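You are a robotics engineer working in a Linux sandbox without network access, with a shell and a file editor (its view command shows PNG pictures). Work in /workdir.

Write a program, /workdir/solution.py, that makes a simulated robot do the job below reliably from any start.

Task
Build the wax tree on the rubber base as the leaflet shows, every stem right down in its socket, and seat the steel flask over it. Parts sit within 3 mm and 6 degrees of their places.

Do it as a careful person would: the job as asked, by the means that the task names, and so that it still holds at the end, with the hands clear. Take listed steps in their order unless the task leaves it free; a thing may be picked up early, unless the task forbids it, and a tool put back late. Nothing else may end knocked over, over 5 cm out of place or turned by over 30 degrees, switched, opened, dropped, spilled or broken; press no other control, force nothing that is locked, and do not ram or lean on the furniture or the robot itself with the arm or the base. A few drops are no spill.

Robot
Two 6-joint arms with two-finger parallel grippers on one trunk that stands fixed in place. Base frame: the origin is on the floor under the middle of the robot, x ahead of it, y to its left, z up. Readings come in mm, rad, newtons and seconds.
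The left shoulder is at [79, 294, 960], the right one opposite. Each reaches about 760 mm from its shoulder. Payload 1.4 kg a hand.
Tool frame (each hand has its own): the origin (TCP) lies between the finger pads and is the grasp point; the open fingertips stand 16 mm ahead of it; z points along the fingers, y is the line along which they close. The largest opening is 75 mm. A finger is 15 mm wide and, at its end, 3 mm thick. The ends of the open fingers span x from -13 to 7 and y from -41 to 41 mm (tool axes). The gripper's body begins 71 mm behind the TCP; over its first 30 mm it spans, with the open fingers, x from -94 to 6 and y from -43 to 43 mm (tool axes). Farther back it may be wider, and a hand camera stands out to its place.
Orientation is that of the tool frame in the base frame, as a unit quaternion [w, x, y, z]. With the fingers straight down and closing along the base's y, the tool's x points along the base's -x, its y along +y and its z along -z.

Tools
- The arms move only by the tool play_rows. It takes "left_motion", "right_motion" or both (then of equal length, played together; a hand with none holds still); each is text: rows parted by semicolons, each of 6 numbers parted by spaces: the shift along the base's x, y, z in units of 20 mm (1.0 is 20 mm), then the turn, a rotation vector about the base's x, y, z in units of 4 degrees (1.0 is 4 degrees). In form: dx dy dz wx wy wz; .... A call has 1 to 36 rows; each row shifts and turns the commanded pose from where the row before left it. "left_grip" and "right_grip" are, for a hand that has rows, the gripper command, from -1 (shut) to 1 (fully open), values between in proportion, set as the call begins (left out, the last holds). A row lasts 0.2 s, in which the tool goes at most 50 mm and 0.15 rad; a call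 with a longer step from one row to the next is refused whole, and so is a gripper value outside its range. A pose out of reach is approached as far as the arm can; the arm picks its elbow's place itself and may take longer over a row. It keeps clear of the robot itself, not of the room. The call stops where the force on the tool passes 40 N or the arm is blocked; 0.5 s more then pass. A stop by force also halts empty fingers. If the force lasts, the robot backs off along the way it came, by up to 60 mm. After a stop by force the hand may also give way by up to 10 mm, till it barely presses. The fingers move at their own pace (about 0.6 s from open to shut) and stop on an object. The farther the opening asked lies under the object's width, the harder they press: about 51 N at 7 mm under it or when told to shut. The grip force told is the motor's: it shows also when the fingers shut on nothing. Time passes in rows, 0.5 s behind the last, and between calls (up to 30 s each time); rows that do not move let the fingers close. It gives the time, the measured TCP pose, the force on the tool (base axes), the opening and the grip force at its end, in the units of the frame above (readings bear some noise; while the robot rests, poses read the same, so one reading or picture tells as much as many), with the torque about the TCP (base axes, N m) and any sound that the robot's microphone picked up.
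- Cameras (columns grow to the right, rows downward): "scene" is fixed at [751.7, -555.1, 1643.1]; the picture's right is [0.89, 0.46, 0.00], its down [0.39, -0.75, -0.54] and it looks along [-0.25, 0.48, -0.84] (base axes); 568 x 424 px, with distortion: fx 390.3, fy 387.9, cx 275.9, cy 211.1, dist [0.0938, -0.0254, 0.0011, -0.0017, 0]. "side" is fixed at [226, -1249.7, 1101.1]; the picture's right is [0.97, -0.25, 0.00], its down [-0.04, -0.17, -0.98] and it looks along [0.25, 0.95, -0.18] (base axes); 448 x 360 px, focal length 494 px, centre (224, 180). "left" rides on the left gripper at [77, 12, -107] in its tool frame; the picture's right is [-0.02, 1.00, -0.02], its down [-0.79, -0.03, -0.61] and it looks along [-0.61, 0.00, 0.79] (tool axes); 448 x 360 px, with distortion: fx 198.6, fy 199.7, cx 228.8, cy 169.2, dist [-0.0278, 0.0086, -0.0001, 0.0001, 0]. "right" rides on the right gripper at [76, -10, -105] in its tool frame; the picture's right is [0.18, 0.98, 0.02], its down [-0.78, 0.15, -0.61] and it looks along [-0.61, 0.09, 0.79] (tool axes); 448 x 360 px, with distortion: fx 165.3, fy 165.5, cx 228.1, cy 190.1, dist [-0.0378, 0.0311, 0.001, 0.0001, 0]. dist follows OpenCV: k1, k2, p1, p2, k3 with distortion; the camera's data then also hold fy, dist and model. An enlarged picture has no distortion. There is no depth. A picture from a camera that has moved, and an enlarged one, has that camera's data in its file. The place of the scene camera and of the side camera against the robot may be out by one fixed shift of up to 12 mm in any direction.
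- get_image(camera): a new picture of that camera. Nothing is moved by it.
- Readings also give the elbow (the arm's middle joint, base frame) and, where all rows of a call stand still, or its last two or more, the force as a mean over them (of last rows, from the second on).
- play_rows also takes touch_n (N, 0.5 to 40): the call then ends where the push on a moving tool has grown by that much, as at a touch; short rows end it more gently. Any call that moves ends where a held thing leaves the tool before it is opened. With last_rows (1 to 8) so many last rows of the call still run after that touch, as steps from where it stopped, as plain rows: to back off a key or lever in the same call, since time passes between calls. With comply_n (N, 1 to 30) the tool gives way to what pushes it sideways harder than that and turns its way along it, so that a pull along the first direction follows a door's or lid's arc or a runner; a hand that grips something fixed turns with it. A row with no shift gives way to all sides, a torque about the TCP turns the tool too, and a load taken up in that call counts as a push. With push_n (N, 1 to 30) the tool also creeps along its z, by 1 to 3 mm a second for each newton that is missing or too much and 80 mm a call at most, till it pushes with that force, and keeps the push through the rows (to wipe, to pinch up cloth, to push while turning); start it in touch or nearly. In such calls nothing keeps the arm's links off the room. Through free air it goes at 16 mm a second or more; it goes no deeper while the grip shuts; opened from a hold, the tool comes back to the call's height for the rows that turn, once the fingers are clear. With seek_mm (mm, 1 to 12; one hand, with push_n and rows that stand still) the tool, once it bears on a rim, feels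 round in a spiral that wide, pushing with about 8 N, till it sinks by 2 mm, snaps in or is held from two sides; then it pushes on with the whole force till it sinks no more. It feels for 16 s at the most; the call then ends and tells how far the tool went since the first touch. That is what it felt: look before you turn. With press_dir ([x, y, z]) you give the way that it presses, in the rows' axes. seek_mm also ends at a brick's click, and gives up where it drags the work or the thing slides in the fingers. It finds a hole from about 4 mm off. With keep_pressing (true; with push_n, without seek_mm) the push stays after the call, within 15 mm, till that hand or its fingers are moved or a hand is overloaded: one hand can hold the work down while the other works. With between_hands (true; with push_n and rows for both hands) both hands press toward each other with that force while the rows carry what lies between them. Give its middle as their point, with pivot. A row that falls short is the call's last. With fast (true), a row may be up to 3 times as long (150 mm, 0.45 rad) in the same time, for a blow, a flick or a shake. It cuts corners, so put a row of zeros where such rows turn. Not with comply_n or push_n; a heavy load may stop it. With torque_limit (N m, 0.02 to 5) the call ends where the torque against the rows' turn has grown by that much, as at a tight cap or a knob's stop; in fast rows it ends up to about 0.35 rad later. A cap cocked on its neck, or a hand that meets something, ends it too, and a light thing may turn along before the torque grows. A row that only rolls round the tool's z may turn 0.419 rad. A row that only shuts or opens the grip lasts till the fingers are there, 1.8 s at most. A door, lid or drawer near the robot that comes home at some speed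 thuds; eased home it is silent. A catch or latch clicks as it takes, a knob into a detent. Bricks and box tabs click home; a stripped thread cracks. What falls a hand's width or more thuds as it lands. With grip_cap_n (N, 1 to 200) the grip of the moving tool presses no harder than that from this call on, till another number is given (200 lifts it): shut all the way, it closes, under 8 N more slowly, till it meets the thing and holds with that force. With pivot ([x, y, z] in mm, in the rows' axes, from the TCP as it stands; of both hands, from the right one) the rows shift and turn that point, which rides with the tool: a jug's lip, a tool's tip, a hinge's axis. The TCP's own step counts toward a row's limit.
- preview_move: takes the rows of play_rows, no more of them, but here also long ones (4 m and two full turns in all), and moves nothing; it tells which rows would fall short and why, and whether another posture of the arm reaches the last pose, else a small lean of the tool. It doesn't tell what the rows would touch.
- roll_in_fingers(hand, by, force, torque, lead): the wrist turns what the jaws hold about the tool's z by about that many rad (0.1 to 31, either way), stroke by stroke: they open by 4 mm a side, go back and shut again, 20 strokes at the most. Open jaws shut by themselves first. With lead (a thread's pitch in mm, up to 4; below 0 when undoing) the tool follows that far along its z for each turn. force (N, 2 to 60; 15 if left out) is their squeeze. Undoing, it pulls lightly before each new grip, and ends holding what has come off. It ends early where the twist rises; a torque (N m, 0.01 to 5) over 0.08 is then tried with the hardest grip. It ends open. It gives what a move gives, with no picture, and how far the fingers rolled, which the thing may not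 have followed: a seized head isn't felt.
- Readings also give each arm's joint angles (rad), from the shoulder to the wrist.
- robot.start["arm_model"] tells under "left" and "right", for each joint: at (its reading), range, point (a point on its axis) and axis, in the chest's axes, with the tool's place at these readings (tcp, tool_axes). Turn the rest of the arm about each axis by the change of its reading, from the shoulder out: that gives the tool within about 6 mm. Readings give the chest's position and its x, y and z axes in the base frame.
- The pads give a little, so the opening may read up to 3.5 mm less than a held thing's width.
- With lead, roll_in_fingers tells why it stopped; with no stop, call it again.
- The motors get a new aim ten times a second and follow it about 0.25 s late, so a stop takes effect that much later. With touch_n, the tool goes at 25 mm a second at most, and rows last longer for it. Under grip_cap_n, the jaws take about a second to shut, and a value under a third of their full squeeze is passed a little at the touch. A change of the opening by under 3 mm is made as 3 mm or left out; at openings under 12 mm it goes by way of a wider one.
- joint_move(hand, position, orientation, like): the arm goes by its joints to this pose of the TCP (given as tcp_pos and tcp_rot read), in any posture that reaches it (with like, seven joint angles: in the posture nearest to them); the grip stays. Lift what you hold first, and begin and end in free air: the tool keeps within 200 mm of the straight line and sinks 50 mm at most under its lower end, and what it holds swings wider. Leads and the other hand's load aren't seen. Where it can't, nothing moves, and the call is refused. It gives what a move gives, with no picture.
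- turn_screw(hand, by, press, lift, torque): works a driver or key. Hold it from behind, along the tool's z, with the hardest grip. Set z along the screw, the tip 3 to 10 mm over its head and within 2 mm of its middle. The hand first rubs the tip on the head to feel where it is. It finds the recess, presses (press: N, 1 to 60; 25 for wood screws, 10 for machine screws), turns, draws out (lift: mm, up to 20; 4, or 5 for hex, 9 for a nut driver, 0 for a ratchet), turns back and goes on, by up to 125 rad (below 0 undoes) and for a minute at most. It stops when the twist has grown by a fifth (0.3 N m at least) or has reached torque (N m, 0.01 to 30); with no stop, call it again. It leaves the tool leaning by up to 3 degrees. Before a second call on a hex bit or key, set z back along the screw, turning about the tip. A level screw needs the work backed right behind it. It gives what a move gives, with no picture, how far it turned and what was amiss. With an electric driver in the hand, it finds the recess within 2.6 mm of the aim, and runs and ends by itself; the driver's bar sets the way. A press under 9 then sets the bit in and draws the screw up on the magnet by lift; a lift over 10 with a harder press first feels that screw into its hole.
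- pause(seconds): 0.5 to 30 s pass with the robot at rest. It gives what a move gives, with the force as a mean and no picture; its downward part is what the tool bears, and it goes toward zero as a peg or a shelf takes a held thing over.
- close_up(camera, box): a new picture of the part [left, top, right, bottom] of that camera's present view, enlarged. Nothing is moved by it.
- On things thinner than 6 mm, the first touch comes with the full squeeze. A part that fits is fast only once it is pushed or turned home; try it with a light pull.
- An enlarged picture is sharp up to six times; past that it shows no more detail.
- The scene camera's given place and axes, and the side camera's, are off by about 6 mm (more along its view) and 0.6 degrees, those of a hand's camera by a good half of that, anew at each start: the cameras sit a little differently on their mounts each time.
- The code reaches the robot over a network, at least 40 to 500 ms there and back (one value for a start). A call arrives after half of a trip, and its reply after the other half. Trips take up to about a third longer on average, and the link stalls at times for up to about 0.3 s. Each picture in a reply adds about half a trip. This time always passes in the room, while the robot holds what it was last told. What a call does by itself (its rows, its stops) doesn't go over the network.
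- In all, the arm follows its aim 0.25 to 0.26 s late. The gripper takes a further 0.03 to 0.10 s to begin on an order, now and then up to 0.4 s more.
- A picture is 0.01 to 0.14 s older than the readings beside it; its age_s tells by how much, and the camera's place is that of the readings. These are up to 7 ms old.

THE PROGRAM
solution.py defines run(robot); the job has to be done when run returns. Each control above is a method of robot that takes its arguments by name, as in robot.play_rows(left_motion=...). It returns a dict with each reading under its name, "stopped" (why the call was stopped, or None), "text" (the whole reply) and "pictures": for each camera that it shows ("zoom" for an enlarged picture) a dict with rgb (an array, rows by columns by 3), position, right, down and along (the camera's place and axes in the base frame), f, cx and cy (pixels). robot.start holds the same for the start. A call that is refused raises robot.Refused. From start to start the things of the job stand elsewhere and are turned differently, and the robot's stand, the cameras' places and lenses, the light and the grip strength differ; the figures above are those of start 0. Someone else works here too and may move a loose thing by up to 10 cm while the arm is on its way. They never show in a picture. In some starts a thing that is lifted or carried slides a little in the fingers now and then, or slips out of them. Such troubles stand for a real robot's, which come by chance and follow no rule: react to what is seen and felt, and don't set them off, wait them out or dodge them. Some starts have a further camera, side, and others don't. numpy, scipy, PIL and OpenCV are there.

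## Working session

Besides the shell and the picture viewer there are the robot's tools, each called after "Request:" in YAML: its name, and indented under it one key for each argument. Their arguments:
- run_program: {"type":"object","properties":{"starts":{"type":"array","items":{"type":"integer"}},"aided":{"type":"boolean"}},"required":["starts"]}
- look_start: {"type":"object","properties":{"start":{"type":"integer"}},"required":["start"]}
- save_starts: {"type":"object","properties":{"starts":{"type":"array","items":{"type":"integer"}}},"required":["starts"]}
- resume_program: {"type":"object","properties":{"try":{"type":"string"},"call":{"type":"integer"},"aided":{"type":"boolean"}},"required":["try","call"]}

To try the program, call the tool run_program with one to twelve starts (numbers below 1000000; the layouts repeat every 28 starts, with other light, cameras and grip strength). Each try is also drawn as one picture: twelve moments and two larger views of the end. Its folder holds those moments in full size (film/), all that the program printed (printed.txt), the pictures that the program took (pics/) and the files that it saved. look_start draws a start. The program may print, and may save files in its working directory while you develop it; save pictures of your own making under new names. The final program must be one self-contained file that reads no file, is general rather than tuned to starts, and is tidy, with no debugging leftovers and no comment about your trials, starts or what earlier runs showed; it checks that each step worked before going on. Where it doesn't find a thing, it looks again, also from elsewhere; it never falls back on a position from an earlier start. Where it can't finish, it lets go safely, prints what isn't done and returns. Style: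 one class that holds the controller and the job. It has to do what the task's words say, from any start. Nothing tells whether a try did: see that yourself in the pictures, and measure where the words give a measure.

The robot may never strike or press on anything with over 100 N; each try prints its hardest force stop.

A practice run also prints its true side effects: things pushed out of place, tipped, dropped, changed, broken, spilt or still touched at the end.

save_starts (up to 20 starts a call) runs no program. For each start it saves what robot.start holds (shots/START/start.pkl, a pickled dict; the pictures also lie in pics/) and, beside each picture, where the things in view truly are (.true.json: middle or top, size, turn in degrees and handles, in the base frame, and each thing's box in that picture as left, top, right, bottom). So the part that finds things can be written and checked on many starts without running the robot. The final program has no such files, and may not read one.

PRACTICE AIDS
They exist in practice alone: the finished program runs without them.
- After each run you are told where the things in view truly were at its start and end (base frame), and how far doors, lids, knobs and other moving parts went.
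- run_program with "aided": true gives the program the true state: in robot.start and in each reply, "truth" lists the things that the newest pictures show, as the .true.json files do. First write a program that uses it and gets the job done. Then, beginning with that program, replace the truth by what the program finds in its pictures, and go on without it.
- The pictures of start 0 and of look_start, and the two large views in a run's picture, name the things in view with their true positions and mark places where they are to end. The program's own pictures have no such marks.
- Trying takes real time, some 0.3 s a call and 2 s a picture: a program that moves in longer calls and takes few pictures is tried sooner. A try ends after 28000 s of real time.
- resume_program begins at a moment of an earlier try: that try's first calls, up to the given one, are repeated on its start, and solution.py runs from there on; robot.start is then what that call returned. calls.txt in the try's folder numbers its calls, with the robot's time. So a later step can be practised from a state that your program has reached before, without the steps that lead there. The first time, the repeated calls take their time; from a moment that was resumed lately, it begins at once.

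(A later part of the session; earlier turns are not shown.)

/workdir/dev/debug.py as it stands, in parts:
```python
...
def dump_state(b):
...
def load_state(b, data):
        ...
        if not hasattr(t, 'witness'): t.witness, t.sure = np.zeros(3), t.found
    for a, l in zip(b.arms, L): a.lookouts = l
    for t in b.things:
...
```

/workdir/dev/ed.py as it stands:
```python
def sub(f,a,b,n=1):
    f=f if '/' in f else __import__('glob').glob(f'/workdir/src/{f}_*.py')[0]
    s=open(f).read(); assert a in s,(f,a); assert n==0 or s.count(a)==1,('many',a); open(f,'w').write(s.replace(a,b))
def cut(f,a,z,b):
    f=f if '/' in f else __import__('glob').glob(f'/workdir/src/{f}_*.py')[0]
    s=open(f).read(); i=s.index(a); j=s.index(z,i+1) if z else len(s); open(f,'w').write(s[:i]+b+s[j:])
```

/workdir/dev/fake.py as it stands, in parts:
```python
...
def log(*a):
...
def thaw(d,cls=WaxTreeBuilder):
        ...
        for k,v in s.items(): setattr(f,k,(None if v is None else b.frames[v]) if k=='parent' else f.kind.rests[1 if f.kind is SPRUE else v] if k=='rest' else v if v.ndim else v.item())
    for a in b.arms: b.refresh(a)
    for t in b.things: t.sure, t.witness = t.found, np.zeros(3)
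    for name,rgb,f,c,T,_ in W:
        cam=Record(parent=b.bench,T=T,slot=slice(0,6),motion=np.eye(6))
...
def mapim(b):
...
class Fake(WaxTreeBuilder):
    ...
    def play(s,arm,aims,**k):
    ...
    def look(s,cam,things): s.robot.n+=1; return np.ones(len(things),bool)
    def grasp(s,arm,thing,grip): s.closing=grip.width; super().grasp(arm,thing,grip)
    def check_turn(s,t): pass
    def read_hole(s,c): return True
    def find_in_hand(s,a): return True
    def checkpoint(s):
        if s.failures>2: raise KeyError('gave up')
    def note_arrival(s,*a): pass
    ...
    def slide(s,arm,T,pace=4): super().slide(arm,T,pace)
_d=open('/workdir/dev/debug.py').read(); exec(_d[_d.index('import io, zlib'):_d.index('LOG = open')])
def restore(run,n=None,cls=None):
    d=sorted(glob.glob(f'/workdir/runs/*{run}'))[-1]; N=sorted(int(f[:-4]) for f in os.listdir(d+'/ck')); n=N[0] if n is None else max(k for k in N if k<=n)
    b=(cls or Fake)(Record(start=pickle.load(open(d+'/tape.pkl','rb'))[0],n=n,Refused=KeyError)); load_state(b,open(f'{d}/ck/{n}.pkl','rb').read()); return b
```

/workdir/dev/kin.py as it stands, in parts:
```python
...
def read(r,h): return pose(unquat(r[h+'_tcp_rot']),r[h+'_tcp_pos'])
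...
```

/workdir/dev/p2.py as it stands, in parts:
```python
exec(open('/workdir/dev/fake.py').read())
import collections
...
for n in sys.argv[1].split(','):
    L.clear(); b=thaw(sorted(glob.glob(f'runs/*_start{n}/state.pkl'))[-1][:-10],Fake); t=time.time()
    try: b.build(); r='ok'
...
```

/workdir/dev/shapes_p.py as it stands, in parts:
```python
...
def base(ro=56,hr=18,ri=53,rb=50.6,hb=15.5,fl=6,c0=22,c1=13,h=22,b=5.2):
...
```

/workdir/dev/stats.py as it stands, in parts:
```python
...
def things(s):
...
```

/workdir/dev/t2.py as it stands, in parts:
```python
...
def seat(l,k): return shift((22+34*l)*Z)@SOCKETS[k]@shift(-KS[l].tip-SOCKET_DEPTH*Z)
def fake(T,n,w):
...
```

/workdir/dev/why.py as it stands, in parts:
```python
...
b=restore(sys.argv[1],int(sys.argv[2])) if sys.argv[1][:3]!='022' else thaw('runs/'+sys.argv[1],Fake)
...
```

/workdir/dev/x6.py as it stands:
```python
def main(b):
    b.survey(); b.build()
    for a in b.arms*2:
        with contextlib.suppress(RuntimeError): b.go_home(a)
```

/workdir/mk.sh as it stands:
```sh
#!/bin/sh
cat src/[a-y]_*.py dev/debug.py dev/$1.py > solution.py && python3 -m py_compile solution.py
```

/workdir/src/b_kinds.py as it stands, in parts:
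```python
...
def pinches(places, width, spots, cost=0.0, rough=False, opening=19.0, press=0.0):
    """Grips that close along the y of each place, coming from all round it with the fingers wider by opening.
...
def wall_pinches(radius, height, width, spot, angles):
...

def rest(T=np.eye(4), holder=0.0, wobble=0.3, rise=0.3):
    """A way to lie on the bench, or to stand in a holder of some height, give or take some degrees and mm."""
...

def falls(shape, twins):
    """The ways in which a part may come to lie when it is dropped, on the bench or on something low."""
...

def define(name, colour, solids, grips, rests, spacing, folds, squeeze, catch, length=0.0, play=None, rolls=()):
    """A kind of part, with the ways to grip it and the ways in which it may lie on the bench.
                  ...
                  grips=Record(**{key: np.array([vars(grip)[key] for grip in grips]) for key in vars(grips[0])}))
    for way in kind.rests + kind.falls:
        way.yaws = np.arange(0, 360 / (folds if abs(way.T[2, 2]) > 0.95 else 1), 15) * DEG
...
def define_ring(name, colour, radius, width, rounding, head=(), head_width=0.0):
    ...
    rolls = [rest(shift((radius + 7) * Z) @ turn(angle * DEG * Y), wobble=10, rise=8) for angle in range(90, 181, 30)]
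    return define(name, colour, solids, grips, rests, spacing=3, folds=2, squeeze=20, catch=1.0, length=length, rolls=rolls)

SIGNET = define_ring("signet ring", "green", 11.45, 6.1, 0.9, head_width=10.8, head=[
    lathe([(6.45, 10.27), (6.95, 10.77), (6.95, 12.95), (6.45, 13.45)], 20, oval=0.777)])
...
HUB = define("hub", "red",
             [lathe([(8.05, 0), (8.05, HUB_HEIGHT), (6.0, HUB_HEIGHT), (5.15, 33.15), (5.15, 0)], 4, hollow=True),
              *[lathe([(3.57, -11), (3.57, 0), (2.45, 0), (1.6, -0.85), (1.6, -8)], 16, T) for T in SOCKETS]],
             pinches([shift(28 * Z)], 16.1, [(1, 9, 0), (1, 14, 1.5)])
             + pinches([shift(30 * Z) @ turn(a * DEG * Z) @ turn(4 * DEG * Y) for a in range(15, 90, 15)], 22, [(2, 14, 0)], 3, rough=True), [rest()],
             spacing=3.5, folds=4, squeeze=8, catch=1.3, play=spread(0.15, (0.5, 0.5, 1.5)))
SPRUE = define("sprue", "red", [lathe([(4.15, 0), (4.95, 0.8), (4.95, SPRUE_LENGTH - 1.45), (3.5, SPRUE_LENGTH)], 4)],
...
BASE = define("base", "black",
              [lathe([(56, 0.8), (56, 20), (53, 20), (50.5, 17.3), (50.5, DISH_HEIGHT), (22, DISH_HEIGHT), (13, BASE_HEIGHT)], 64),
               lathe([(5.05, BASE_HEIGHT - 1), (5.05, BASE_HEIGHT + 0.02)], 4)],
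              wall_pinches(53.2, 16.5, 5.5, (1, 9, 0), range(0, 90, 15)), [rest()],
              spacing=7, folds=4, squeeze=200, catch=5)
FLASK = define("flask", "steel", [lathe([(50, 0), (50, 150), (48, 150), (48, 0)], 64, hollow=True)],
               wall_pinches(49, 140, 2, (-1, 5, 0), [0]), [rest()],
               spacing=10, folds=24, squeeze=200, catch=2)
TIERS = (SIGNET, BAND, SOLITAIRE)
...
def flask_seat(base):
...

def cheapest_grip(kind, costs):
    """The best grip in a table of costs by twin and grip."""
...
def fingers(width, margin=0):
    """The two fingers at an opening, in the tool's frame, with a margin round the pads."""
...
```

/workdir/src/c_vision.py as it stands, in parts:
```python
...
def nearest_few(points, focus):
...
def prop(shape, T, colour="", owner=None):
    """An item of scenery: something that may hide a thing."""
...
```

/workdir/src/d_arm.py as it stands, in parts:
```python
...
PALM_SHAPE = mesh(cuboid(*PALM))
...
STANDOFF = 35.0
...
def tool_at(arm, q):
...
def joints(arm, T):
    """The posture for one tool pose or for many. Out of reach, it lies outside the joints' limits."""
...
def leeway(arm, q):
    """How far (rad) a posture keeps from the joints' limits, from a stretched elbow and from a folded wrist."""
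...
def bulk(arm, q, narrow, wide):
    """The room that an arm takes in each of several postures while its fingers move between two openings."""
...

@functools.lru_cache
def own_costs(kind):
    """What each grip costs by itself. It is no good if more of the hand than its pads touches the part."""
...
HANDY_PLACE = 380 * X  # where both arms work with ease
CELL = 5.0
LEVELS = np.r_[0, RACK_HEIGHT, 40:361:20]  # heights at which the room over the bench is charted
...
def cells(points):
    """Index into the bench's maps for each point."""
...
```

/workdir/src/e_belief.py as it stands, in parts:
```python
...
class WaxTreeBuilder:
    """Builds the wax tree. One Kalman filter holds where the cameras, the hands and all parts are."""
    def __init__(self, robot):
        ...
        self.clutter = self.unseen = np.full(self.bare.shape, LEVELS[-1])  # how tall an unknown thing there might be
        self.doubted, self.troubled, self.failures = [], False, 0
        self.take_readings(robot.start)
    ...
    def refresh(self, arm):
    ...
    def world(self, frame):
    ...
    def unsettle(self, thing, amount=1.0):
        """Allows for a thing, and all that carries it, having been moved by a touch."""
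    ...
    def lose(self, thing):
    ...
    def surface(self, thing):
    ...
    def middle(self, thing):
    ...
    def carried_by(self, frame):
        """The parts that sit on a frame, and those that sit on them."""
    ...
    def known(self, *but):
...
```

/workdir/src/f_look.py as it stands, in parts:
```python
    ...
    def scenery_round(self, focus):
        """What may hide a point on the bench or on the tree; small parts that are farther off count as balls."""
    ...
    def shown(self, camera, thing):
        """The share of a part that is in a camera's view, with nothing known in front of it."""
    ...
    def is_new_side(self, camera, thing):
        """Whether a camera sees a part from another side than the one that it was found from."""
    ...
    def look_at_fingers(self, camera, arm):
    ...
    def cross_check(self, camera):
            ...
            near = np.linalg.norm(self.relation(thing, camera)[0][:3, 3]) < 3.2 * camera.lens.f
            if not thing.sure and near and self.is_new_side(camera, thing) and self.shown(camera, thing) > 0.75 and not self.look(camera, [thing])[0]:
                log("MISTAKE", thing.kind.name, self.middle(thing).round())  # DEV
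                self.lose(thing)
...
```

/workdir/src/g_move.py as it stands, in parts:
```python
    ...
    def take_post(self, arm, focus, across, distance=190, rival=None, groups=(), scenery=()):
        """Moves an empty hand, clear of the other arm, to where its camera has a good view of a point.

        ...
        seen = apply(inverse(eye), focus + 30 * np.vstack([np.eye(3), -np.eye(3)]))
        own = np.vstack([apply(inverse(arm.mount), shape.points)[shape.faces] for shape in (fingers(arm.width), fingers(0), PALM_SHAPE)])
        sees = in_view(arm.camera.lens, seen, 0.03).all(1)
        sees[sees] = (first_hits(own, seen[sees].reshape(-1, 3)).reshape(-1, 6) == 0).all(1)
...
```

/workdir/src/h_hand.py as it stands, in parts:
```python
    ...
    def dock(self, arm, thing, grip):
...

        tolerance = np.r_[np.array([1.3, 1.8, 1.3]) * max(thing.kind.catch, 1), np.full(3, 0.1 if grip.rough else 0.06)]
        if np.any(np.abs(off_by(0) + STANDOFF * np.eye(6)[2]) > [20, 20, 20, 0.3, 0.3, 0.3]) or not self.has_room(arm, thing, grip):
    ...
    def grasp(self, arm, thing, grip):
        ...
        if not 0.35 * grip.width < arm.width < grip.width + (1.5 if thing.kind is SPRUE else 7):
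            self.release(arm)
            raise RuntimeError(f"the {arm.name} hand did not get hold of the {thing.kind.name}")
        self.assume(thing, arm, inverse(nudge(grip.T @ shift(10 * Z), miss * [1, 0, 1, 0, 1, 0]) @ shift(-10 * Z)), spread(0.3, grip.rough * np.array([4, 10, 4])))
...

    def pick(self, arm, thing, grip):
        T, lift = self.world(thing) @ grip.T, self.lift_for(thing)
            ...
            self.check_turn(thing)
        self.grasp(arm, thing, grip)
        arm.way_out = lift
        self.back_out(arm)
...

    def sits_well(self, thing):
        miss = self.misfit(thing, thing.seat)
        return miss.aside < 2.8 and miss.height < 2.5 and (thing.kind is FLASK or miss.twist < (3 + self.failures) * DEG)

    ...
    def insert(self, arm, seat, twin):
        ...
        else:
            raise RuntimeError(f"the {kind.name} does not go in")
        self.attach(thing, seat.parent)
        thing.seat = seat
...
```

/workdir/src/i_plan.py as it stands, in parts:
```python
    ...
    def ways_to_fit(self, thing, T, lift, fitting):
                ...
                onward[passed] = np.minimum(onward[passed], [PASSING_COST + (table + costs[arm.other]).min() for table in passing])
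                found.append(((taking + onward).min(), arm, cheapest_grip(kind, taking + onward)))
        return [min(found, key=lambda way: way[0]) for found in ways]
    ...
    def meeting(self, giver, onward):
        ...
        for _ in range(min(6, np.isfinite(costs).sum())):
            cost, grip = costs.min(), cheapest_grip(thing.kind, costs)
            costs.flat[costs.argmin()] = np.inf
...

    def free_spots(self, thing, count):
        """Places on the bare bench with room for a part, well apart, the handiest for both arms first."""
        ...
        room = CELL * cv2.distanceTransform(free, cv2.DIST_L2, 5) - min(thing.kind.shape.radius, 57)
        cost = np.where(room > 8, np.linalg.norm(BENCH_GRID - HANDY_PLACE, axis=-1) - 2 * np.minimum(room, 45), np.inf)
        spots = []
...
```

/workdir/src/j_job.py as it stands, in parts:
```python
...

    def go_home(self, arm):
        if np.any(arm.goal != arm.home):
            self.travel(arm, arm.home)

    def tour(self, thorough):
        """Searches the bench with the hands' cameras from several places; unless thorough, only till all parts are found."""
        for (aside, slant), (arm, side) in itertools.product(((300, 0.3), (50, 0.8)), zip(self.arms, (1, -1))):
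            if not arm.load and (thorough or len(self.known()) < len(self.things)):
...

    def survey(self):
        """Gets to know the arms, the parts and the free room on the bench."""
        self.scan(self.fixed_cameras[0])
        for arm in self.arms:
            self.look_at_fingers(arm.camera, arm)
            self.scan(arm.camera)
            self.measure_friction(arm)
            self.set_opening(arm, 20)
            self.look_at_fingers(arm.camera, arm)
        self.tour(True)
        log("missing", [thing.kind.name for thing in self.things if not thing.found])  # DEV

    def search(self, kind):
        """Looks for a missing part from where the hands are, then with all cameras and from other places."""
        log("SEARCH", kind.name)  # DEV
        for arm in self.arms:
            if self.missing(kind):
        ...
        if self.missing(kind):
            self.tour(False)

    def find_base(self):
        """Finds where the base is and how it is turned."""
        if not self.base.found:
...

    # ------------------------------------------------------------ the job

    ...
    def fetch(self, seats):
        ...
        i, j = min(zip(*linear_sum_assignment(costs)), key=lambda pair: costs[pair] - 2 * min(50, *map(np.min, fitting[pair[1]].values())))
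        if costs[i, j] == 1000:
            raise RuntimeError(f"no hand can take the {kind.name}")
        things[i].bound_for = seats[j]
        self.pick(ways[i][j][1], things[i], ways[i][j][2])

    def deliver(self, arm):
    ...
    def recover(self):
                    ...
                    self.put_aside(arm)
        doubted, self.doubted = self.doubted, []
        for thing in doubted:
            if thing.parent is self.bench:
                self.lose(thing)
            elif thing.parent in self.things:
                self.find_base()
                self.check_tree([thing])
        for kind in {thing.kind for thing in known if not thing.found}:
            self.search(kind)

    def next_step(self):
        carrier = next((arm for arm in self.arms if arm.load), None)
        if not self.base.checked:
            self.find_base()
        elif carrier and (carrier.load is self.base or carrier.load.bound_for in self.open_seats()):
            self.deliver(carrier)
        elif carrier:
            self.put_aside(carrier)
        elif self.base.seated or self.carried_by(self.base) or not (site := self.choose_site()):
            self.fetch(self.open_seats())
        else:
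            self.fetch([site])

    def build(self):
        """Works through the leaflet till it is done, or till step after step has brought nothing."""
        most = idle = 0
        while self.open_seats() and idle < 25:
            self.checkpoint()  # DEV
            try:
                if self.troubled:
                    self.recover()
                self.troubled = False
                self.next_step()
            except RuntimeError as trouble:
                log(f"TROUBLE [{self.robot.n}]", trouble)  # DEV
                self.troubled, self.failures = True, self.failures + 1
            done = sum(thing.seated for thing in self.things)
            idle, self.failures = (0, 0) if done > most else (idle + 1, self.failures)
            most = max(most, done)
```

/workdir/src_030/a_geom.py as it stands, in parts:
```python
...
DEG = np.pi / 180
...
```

```bash
cd /workdir && export OMP_NUM_THREADS=1 OPENBLAS_NUM_THREADS=1 && grep -h -A12 "^PICK flask" runs/030_start3[679]/log.txt >/dev/null; for s in 36 37 39; do ./lg.sh 030_start$s | sed -n '/PICK flask/,$p' | grep -E "PICK|closed|in hand"; done; cat > /tmp/e4.py <<'EOF'
exec(open('/workdir/dev/ed.py').read())
# ---- drags
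cut('b','def define(name','    for way in kind.rests + kind.falls:','''def table(grips):
    return Record(**{key: np.array([vars(grip)[key] for grip in grips]) for key in vars(grips[0])})


def define(name, colour, solids, grips, rests, spacing, folds, squeeze, catch, length=0.0, play=None, rolls=(), hooks=None):
    """A kind of part, with the ways to grip it and the ways in which it may lie on the bench.

    folds is its symmetry about z and squeeze the grip (N) that suits it. Its tip lies by length under
    its origin, and finds its way into a seat from as far off as catch. There it can still move by play.
    """
    shape, twins = mesh(*solids), np.array([turn(2 * np.pi * k / folds * Z) for k in range(folds)])
    kind = Record(name=name, colour=colour, shape=shape, studs=studs(shape, spacing), twins=twins, rests=rests, falls=[*falls(shape, twins), *rolls],
                  squeeze=squeeze, catch=catch, play=play, tip=-length * Z, stem=6.5 - length if length else -np.inf, grips=table(grips), hooks=hooks)
''')
sub('b','length=length, rolls=rolls)','length=length, rolls=rolls, hooks=hooks(width))')
sub('b','def rest(T=','''def hooks(width):
    """Ways to set shut fingertips into a lying ring, or on its near wall, so as to draw it over the bench."""
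    slants = [(pitch * DEG, side * roll * DEG) for pitch, roll in ((28, 85), (35, 85), (35, 60), (45, 30)) for side in (1, -1)]
    return table([Record(T=turn(-90 * DEG * X) @ turn(yaw * DEG * Z) @ shift([-near, 0, width / 2 + 2.5 - (8.6 - near) * np.tan(pitch - 0.2)])
                         @ turn(pitch * Y) @ turn(roll * X) @ turn(90 * DEG * Y) @ shift([-2.5, 0, -16]),
                         width=0.0, opening=0.0, cost=near / 2, rough=True, press=3.5)
                  for yaw in range(0, 360, 10) for pitch, roll in slants for near in (0, 4, 8)])


def rest(T=''')
cut('b','def cheapest_grip(','@functools.lru_cache\ndef fingers','''def cheapest(kind, grips, costs):
    """The best of a kind's grips in a table of costs by twin and grip."""
    twin, k = np.unravel_index(costs.argmin(), costs.shape)
    return Record(**{key: column[k] for key, column in vars(grips).items()} | {"T": kind.twins[twin] @ grips.T[k]})


''')
sub('i','cheapest_grip(kind, taking + onward)','cheapest(kind, kind.grips, taking + onward)')
sub('i','cheapest_grip(thing.kind, costs)','cheapest(thing.kind, thing.kind.grips, costs)')
sub('b','''wall_pinches(49, 140, 2, (-1, 5, 0), [0]), [rest()],''','''wall_pinches(49, 140, 2, (-1, 5, 0), [0]) + wall_pinches(47.7, 142, 4, (2, 2, 5), [0]), [rest()],''')
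cut('i','    def free_spots(','        cost = np.where(room > 8','''    def room_for(self, thing):
        """For each cell of the bench, how far it is from all but a part and the bare top."""
        free = (self.bare > 1).astype(np.uint8)
        for points in self.obstacles(thing):
            free[cells(points)] = 0
        return CELL * cv2.distanceTransform(free, cv2.DIST_L2, 5)

    def way_to_draw(self, thing):
        """The cheapest way to draw a lying ring nearer and into the open: (cost, arm, hook, pull)."""
        kind, T, room, best = thing.kind, self.world(thing), self.room_for(thing), (np.inf,)
        for arm, angle, length in itertools.product(self.arms, range(0, 360, 15), (30, 50, 75)):
            pull = apply(turn(angle * DEG * Z), length * X)
            track = np.linspace(T[:3, 3], T[:3, 3] + pull, 16)
            bother = 0.4 * np.maximum(np.linalg.norm((track - arm.foot)[:, :2], axis=1) - EASY_REACH, 0) - 0.3 * np.minimum(room[cells(track)], 40)
            if bother[-1] < bother[0] and room[cells(track)].min() >= min(room[cells(track[0])] - 3, 18):
                costs = self.vary(self.grip_costs(arm, T @ kind.twins[:, None] @ kind.hooks.T, 0, kind.hooks.cost + bother[-1], pull, 0, self.obstacles(thing)))
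                best = min(best, (costs.min(), arm, cheapest(kind, kind.hooks, costs), pull), key=lambda way: way[0])
        return best

    def free_spots(self, thing, count):
        """Places on the bare bench with room for a part, well apart, the handiest for both arms first."""
        room = self.room_for(thing) - min(thing.kind.shape.radius, 57)
''')
sub('d','CELL = 5.0','EASY_REACH = 590.0\nCELL = 5.0')
cut('h','    def pick(','        self.grasp(arm, thing, grip)\n        arm.way_out = lift','''    def approach(self, arm, thing, grip, lift):
        """Brings a hand to where it stands off a part, and the other hand to watch."""
        T = self.world(thing) @ grip.T
        log("PICK" if grip.width else "DRAW", thing.kind.name, self.middle(thing).round(), arm.name, round(grip.width, 1), inverse(grip.T)[:3, 2:].T.ravel().round(1), "pitch", round(np.arcsin(min(-T[2, 2], 1)) / DEG), *[lift.round()] * (not grip.width))  # DEV
        self.set_opening(arm, grip.width + grip.opening)
        sight = T[:3, :3] @ unit(arm.mount[:3, 3])
        self.arrive(arm, [T @ shift(-STANDOFF * Z), shift(lift) @ T, T], apply(T, 10 * Z), [(thing, self.world(thing))], skew(sight))
        if thing.parent is self.bench and thing.kind not in (BASE, FLASK):
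            self.check_turn(thing)

    def draw(self, thing, arm, hook, pull):
        """Draws a lying ring over the bench with the fingertips, and looks where it has got to."""
        self.approach(arm, thing, hook, pull)
        self.dock(arm, thing, hook)
        self.slide(arm, shift(pull) @ tool_at(arm, arm.goal), 3)
        log("  drawn", (arm.T[:3, 3] - tool_at(arm, arm.goal)[:3, 3]).round(1), arm.force.round())  # DEV
        self.back_out(arm)
        self.lose(thing)
        self.search(thing.kind)

    def pick(self, arm, thing, grip):
        lift = self.lift_for(thing)
        self.approach(arm, thing, grip, lift)
''')
sub('h','max(thing.kind.catch, 1), np.full','max(thing.kind.catch, 1 if grip.width else 1.6), np.full')
sub('h','''            self.release(arm)
            raise RuntimeError(f"the {arm.name} hand did not''','''            self.doubted.append(thing)
            self.release(arm)
            raise RuntimeError(f"the {arm.name} hand did not''')
sub('h','''        else:
            raise RuntimeError(f"the {kind.name} does not go in")''','''        else:
            seat.parent.checked = False
            raise RuntimeError(f"the {kind.name} does not go in")''')
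sub('j','''        if costs[i, j] == 1000:
            raise RuntimeError(f"no hand can take the {kind.name}")
        things[i].bound_for = seats[j]
        self.pick(ways[i][j][1], things[i], ways[i][j][2])
''','''        thing, (cost, arm, grip) = things[i], ways[i][j]
        if cost < np.inf:
            thing.bound_for = seats[j]
            self.pick(arm, thing, grip)
        elif kind.hooks and abs(self.world(thing)[2, 1]) > 0.9 and (way := self.way_to_draw(thing))[0] < np.inf:
            self.draw(thing, *way[1:])
        else:
            self.inspect(thing)
            raise RuntimeError(f"no hand can take the {kind.name}")
''')
# ---- duplicates
sub('f','''            if not thing.sure and near and self.is_new_side(camera, thing) and self.shown(camera, thing) > 0.75 and not self.look(camera, [thing])[0]:
''','''            due = not thing.sure and near and self.is_new_side(camera, thing) and self.shown(camera, thing) > 0.75
            if due and not self.look(camera, [thing])[0] or any(other.kind is thing.kind and gap(self.world(other), self.world(thing))[0] < 12
                                                                for other in self.known(thing)):
''')
# ---- looking with a loaded hand
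sub('g','''        own = np.vstack([apply(inverse(arm.mount), shape.points)[shape.faces] for shape in (fingers(arm.width), fingers(0), PALM_SHAPE)])
''','''        own = [prop(shape, pose()) for shape in (fingers(arm.width), fingers(0), PALM_SHAPE)] + [prop(thing.kind.shape, thing.T) for thing in self.carried_by(arm)]
        own = np.vstack([apply(inverse(arm.mount) @ item.T, item.shape.points)[item.shape.faces] for item in own])
''')
sub('g','Moves an empty hand, clear','Moves a hand, clear')
cut('j','    def survey(','    def search(','''    def survey(self):
        """Gets to know the arms, the parts and the free room on the bench."""
        self.scan(self.fixed_cameras[0])
        for arm in self.arms:
            if not arm.friction.any():
                self.look_at_fingers(arm.camera, arm)
                self.scan(arm.camera)
                self.set_opening(arm, 20)
                self.look_at_fingers(arm.camera, arm)
                self.measure_friction(arm)
        self.scan(self.fixed_cameras[0])
        self.tour(True)
        self.surveyed = True
        log("missing", [thing.kind.name for thing in self.things if not thing.found], "unsure", [thing.kind.name for thing in self.known() if not thing.sure])  # DEV

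''')
sub('e','self.doubted, self.troubled, self.failures = [], False, 0','self.doubted, self.surveyed, self.troubled, self.failures = [], False, False, 0')
sub('j','''            self.tour(False)
''','''            self.tour(False)
        for thing in self.missing(kind):
            thing.handled, self.mistakes = True, []
''')
cut('j','    def find_base(','    # ------------------------------------------------------------ the job','''    def arms_for(self, thing):
        """The arms in the order in which they suit a close look at a part."""
        return sorted(self.arms, key=lambda arm: (bool(arm.load), np.linalg.norm(arm.foot - self.middle(thing))))

    def inspect(self, thing):
        """Takes a close look at a part and at the room round it."""
        arm = self.arms_for(thing)[0]
        self.go_home(arm.other)
        self.take_post(arm, self.middle(thing), unit(Z + self.random.normal(0, 0.4, 3)), 230)
        if not self.look(arm.camera, [thing])[0]:
            self.lose(thing)
        self.scan(arm.camera)

    def find_base(self):
        """Finds where the base is and how it is turned."""
        if not self.base.found:
            self.search(BASE)
        for arm in self.arms_for(self.base) * self.base.found:
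            tree = self.carried_by(self.base)
            self.go_home(arm.other)
            self.take_post(arm, self.middle(self.base), unit(Z - 0.6 * X * bool(tree)), 230 if tree else 190)
            if tree:
                self.check_turn(self.base)
            if self.look(arm.camera, [self.base] + tree)[0] if tree else self.read_hole(arm.camera):
                self.base.checked = True
                return
        self.lose(self.base)
        raise RuntimeError("the base is not to be seen")

    def check_tree(self, things):
        """Looks at parts of the tree from several sides, and notes whether they still sit well.

        One that does not show where nothing hides it is missing.
        """
        sightings, misses = np.zeros((2, len(things)))
        self.unsettle(self.base, 2)
        for arm in [arm for arm in self.arms * 4 if not arm.load][:4]:
            due = list(itertools.compress(things, sightings < 2))
            if due:
                focus = np.mean([self.middle(thing) for thing in due], axis=0)
                self.take_post(arm, focus, unit(Z + self.random.normal(0, 0.5, 3)), 170, None,
                               [nearest_few(self.surface(thing), self.middle(thing) + 30 * Z) for thing in due], self.scenery_round(focus))
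                seen = self.look(arm.camera, [*{thing.parent: 0 for thing in things}, *things])[-len(things):]
                sightings += seen
                misses += ~seen & [self.shown(arm.camera, thing) > 0.6 for thing in things]
        for thing, seen, missed in zip(things, sightings, misses):
            thing.checked = True
            log("  tree", thing.kind.name, seen, missed, (self.misfit(thing, thing.seat).all * [1, 1, 1, 57, 57, 57]).round(1))  # DEV
            if seen:
                thing.seated = self.sits_well(thing, 2 * thing.seated) or bool(self.carried_by(thing))
            elif (missed > 1 or not thing.seated) and not self.carried_by(thing):
                self.lose(thing)

''')
sub('h','''    def sits_well(self, thing):
''','''    def sits_well(self, thing, grace=0):
        """Whether a part is right down in its seat and not twisted by more than a few degrees."""
''')
sub('h','(3 + self.failures) * DEG','(3 + max(self.failures, grace)) * DEG')
sub('j','''        doubted, self.doubted = self.doubted, []
        for thing in doubted:
            if thing.parent is self.bench:
                self.lose(thing)
            elif thing.parent in self.things:
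                self.find_base()
                self.check_tree([thing])
''','''        while self.doubted:
            thing = self.doubted[-1]
            if thing.found and thing.parent is self.bench:
                self.lose(thing)
            elif thing.found and thing.parent in self.things:
                self.find_base()
                self.check_tree([thing])
            self.doubted.pop()
''')
cut('j','    def next_step(',None,'''    def next_step(self):
        carrier, seats = next((arm for arm in self.arms if arm.load), None), self.open_seats()
        unchecked = [thing for thing in self.things if thing.kind in TIERS and thing.seated and not thing.checked]
        if not self.surveyed:
            self.survey()
        elif not self.base.checked:
            self.find_base()
        elif carrier and (carrier.load is self.base or carrier.load.bound_for in seats):
            self.deliver(carrier)
        elif carrier:
            self.put_aside(carrier)
        elif unchecked and seats[0].kind not in TIERS:
            self.find_base()
            self.check_tree(unchecked)
        elif self.base.seated or self.carried_by(self.base) or not (site := self.choose_site()):
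            self.fetch(seats)
        else:
            self.fetch([site])

    def build(self):
        """Works through the leaflet till it is done, or till step after step has brought nothing."""
        most = idle = 0
        while self.open_seats() and idle < 30:
            self.checkpoint()  # DEV
            try:
                if self.troubled:
                    self.recover()
                self.troubled = False
                self.next_step()
            except (RuntimeError, self.robot.Refused) as trouble:
                log(f"TROUBLE [{self.robot.n}]", trouble)  # DEV
                self.troubled, self.failures = str(trouble), self.failures + 1
            done = sum(thing.seated for thing in self.things)
            idle, self.failures = (0, 0) if done > most else (idle + 1, self.failures)
            most = max(most, done)

    def finish(self):
        """Puts down what is still held, takes the hands clear and tells how far the job got."""
        for arm in self.arms * 3:
            with contextlib.suppress(RuntimeError, self.robot.Refused):
                self.back_out(arm)
                if arm.load:
                    self.put_aside(arm)
                self.go_home(arm)
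        left = [thing.kind.name for thing in self.things[1:] if not thing.seated]
        print(f"Not done ({self.troubled or 'no headway'}). Not in place: {', '.join(left)}." if left else "The tree is built and the flask is seated.")


def run(robot):
    builder = WaxTreeBuilder(robot)
    try:
        builder.build()
    finally:
        builder.finish()
''')
open('/workdir/dev/x6.py','w').write('''def main(b):
    try: b.build()
    finally: b.finish()
''')
open('/workdir/dev/x7.py','w').write('''def main(b):
    b.survey(); b.checkpoint()
    for n in range(3):
        far = [t for t in b.known() if t.kind is SIGNET and min(b.taking_costs(a, t, b.world(t)).min() for a in b.arms) == np.inf]
        ways = [(b.way_to_draw(t), t) for t in far]; log('far', [(b.middle(t).round(), round(w[0], 1)) for w, t in ways])
        for w, t in ways:
            if w[0] < np.inf:
                try: b.draw(t, *w[1:])
                except RuntimeError as e: log('TROUBLE', e); b.failures += 1; b.recover()
                break
        else: break
    log('signets', [b.middle(t).round() for t in b.known() if t.kind is SIGNET])
    f = b.things[1]; b.failures = 0
    if min(np.linalg.norm((a.foot-b.middle(f))[:2]) for a in b.arms) > 640:
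        for n in range(5):
            try:
                if f.seated: break
                if b.troubled: b.recover()
                b.troubled = False
                b.deliver(f.parent) if f.parent in b.arms else b.fetch([flask_seat(b.base)])
            except RuntimeError as e: log('TROUBLE', e); b.failures += 1; b.troubled = True
''')
sub('/workdir/dev/debug.py',"    for a, l in zip(b.arms, L)","    b.surveyed = V.get('surveyed', True)\n    for a, l in zip(b.arms, L)")
sub('/workdir/dev/fake.py',"    for a in b.arms: b.refresh(a)\n","    for a in b.arms: b.refresh(a)\n    b.surveyed=True\n")
sub('/workdir/dev/fake.py',"    def check_turn(s,t): pass\n","""    def check_turn(s,t): pass
    def scan(s,c): pass
    def draw(s,t,arm,hook,pull):
        s.search=lambda k:0; super().draw(t,arm,hook,pull); del s.search; t.found=t.sure=True; t.T=shift(pull)@t.T
""")
EOF
python3 /tmp/e4.py; ./mk.sh x7; (python3 dev/p2.py 0,12,24 & python3 dev/p2.py 17,18,25; wait)
```

```text
PICK flask [312 -374 813] right 2 [-0.6 0 -0.8 89 -49 112.2] pitch 50
 closed 4.2 53.1
 in hand [0.1 -0.8 1 -1.4 0 -1.8]
PICK flask [569 -301 821] right 2 [-0.6 0 -0.8 89 -49 112.2] pitch 50
 closed 4.1 50.3
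 in hand [0 -0.9 1.1 -1.5 1.1 -1.9]
PICK flask [590 -378 821] right 2 [-0.6 0 -0.8 89 -49 112.2] pitch 50
 closed 4.0 54.2
 in hand [-0.1 -0.9 0.2 -1 3 -1.4]
0 ok {'PICK': 19, 'SET': 2, 'INSERT': 17, 'PASS': 4} calls 701 rows 4545 t 43 [618. -43.] 97 24 set()
17 ok {'PICK': 20, 'SET': 3, 'INSERT': 17, 'PASS': 4, 'DRAW': 1} calls 744 rows 5101 t 50 [ 595. -151.] 130 20 set()
12 KeyError('gave up') {'PICK': 6, 'SET': 2, 'INSERT': 4, 'PASS': 2, 'DRAW': 1, 'TROUBLE': 3} calls 248 rows 1598 t 20 [ 498. -100.] 42 28 {'no hand can take the signet ring'}
18 ok {'PICK': 19, 'SET': 2, 'INSERT': 17, 'PASS': 4, 'DRAW': 1} calls 719 rows 4894 t 43 [497. -93.] 45 19 set()
24 KeyError('gave up') {'PICK': 13, 'SET': 2, 'INSERT': 11, 'PASS': 4, 'END': 3, 'TROUBLE': 3} calls 490 rows 3211 t 32 [691.  13.] 163 31 {'no clear way for the right arm'}
25 KeyError('gave up') {'PICK': 13, 'SET': 2, 'INSERT': 11, 'PASS': 4, 'TROUBLE': 3} calls 503 rows 3374 t 30 [587. -82.] 98 19 {'no hand can take the hub'}
```

```bash
cd /workdir && export OMP_NUM_THREADS=1 OPENBLAS_NUM_THREADS=1 && python3 - <<'EOF'
exec(open('/workdir/dev/ed.py').read())
sub('/workdir/dev/p2.py',"b=thaw(sorted(glob.glob(f'runs/*_start{n}/state.pkl'))[-1][:-10],Fake)","b=restore(n,10**6 if n[0]=='f' else None) if '_' in n else thaw(sorted(glob.glob(f'runs/*_start{n}/state.pkl'))[-1][:-10],Fake)")
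open('/workdir/dev/p2.py','a').write('''    d=f'runs/f_{n.split("start")[-1]}'; os.makedirs(d+'/ck',exist_ok=True); open(d+'/ck/1.pkl','wb').write(dump_state(b)); pickle.dump((b.robot.start,),open(d+'/tape.pkl','wb'))
''')
sub('/workdir/dev/fake.py',"n=N[0] if n is None","n=min(k for k in N if k) if n is None")
EOF
(python3 dev/p2.py 24 v | grep -v -E "fit|dock" | tail -14 & python3 dev/p2.py 25,12; wait);  python3 dev/why.py f_25 1 hub;  python3 dev/why.py f_12 1 sig
```

```text
25 KeyError('gave up') {'PICK': 13, 'SET': 2, 'INSERT': 11, 'PASS': 4, 'TROUBLE': 3} calls 503 rows 3374 t 34 [587. -82.] 98 19 {'no hand can take the hub'}
INSERT wide band left [-0.29  0.5   0.82]
costs [36.] [36.]
PICK wide band [614. 120. 771.] left 7.9 [-0.6 -0.  -0.8  5.  -0.  14. ] pitch 50
  closed 7.9 0
  in hand [ 0. -0.  0. -0. -0. -0.]
  direct 10.1 passing inf
INSERT wide band left [ 0.29 -0.5   0.82]
  END -74.9 110.7 110.7 -74.9
TROUBLE [490] no clear way for the right arm
  END -74.9 110.7 110.7 -74.9
TROUBLE [490] no clear way for the right arm
  END -74.9 110.7 110.7 -74.9
TROUBLE [490] no clear way for the right arm
24 KeyError('gave up') {'PICK': 13, 'SET': 2, 'INSERT': 11, 'PASS': 4, 'END': 3, 'TROUBLE': 3} calls 490 rows 3211 t 36 [691.  13.] 163 31 {'no clear way for the right arm'}
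12 KeyError('gave up') {'PICK': 6, 'SET': 2, 'INSERT': 4, 'PASS': 2, 'DRAW': 1, 'TROUBLE': 3} calls 248 rows 1598 t 19 [ 498. -100.] 42 28 {'no hand can take the signet ring'}
[('base', array([370.,  85., 761.])), ('flask', array([ 832., -288.,  825.])), ('sprue', array([370.,  85., 816.]))]
[736. -38. 749.] left 756 708 8 8 {'balls': 8, 'sprue2': 1, 'solitaire8': 1, 'wide band10': 1} -43.6 inf
[736. -38. 749.] right 725 708 21 21 {'hand': 4, 'balls': 21} -17.8 inf
[('base', array([455., -90., 758.])), ('flask', array([ 611., -428.,  822.])), ('sprue', array([455., -90., 814.]))]
[793. 154. 751.] left 748 950 15 15 {'hand': 15, 'balls': 15, 'wide band10': 1, 'wide band13': 9, 'wide band16': 10} -50.4 inf
[793. 154. 751.] right 862 950 0 0 inf
```

```bash
cd /workdir && export OMP_NUM_THREADS=1 OPENBLAS_NUM_THREADS=1 && python3 - <<'EOF'
exec(open('/workdir/dev/ed.py').read())
cut('j','    def go_home(','    def tour(','''    def go_home(self, arm):
        if np.any(arm.goal != arm.home):
            if self.route(arm, arm.home, self.body(arm.other)) is None:
                self.arrive(arm, [tool_at(arm, arm.home)], self.bench.T[:3, 3] + HANDY_PLACE, [], Z)
            self.travel(arm, arm.home)

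''')
exec(open('/workdir/dev/fake.py').read())
b=restore('f_25',1); a=b.arms[1]; t=[t for t in b.known() if t.kind is HUB and not t.seated][0]; k=HUB; T=b.world(t)
print(a.mount[:3,3],a.limits[:,2],b.bench.T[2,3])
tools=(T@k.twins[:,None]@k.grips.T).reshape(-1,4,4); own=np.resize(own_costs(k),len(tools)); q=joints(a,tools); ok=(leeway(a,q)>-.3)&(own<np.inf)
body=bulk(a,q[ok],20,40); R=(b.headroom(body.balls)-body.radii)
for n,i in enumerate(np.flatnonzero(ok)):
    if -tools[i,2,2]>.3: print(round(np.arcsin(-tools[i,2,2])/DEG),q[i].round(2),own[i].round(1),R[n].min().round(),R[n].argmin(),b.clutter[cells(body.balls[n,R[n].argmin()])])
b=restore('f_12',1); a=b.arms[0]; t=[t for t in b.known() if t.kind is SIGNET and not t.seated][0]; k=SIGNET; T=b.world(t); print(T.round(2))
tools=(T@k.twins[:,None]@k.hooks.T).reshape(-1,4,4); q=joints(a,tools); ok=(leeway(a,q)>.02)&(tools[:,2,2]<0)
body=bulk(a,q[ok],0,0); print(ok.sum(),b.clearance(body,[])[0].round(),b.clearance(body,b.obstacles(t))[0].round(), b.room_for(t)[cells(T[:3,3])])
cv2.imwrite('v/a.png',mapim(b))
EOF
```

```text
[  83.72   -3.17 -109.14] [0.03 2.81] 749.1686630356951
20 [ 0.53  0.16 -0.15  0.5  -0.79  0.37] 1.0 -29.0 18 0.0
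20 [ 0.53  0.14 -0.12  0.49 -0.79  0.38] 2.5 -28.0 18 0.0
24 [ 0.47 -0.08  0.28  0.27 -0.49  0.24] 4.0 -15.0 18 0.0
24 [ 0.41 -0.21  0.57  0.07 -0.2   0.09] 4.0 -15.0 18 0.0
34 [ 0.41  0.02 -0.05  0.63 -0.18  0.12] 4.0 13.0 18 0.0
24 [ 0.35 -0.22  0.6   0.04  0.1  -0.05] 4.0 -15.0 18 0.0
34 [ 0.35  0.02 -0.03  0.61  0.08 -0.06] 4.0 13.0 18 0.0
24 [ 0.29 -0.14  0.43  0.17  0.39 -0.19] 4.0 -15.0 18 0.0
34 [ 0.3   0.05 -0.11  0.7   0.34 -0.24] 4.0 13.0 18 0.0
24 [ 0.23  0.1  -0.1   0.54  0.67 -0.36] 4.0 -14.0 18 0.0
[[ -0.89  -0.04   0.45 793.38]
 [  0.45  -0.1    0.89 153.73]
 [  0.01   0.99   0.11 751.34]
 [  0.     0.     0.     1.  ]]
38 [-4. -2. -7. -6. -5.  4.  6. -9. -8. -7.  2.  4. -5. -4. -8.  7.  8. 10. -1. -8.  4.  5.  6.  9. 10.  1.  2. -1.  7.  9. 10. -5. -4. -4.  8. 10. -2. -8.] [-4. -2. -7. -6. -5. -2. -4. -9. -8. -7.  2.  3. -5. -5. -8. -1. -4. 10. -1. -8.  4.  5.  6.  9. 10.  1.  2. -1.  7.  9. 10. -5. -4. -4.  8. 10. -5. -8.] 28.0
```

View /workdir/v/a.png

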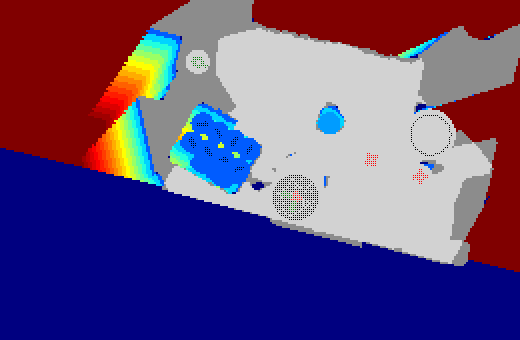

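```bash
cd /workdir && export OMP_NUM_THREADS=1 OPENBLAS_NUM_THREADS=1 && python3 - <<'EOF'
exec(open('/workdir/dev/ed.py').read())
sub('b','''             + pinches([shift(30 * Z) @ turn(a * DEG * Z) @ turn(4 * DEG * Y) for a in range(15, 90, 15)], 22, [(2, 14, 0)], 3, rough=True), [rest()],
''','''             + pinches([shift(30 * Z) @ turn(a * DEG * Z) @ turn(b * DEG * Y) for a in range(0, 90, 15) for b in (0, 2.5, 5, 7.5)],
                       22, [(2, 14, 0)], 3, rough=True), [rest()],
''')
EOF
python3 dev/p2.py 25; ./mk.sh x7
```

```text
25 KeyError('gave up') {'PICK': 13, 'SET': 2, 'INSERT': 11, 'PASS': 4, 'TROUBLE': 3} calls 504 rows 3489 t 33 [587. -82.] 98 19 {'no hand can take the hub'}
```

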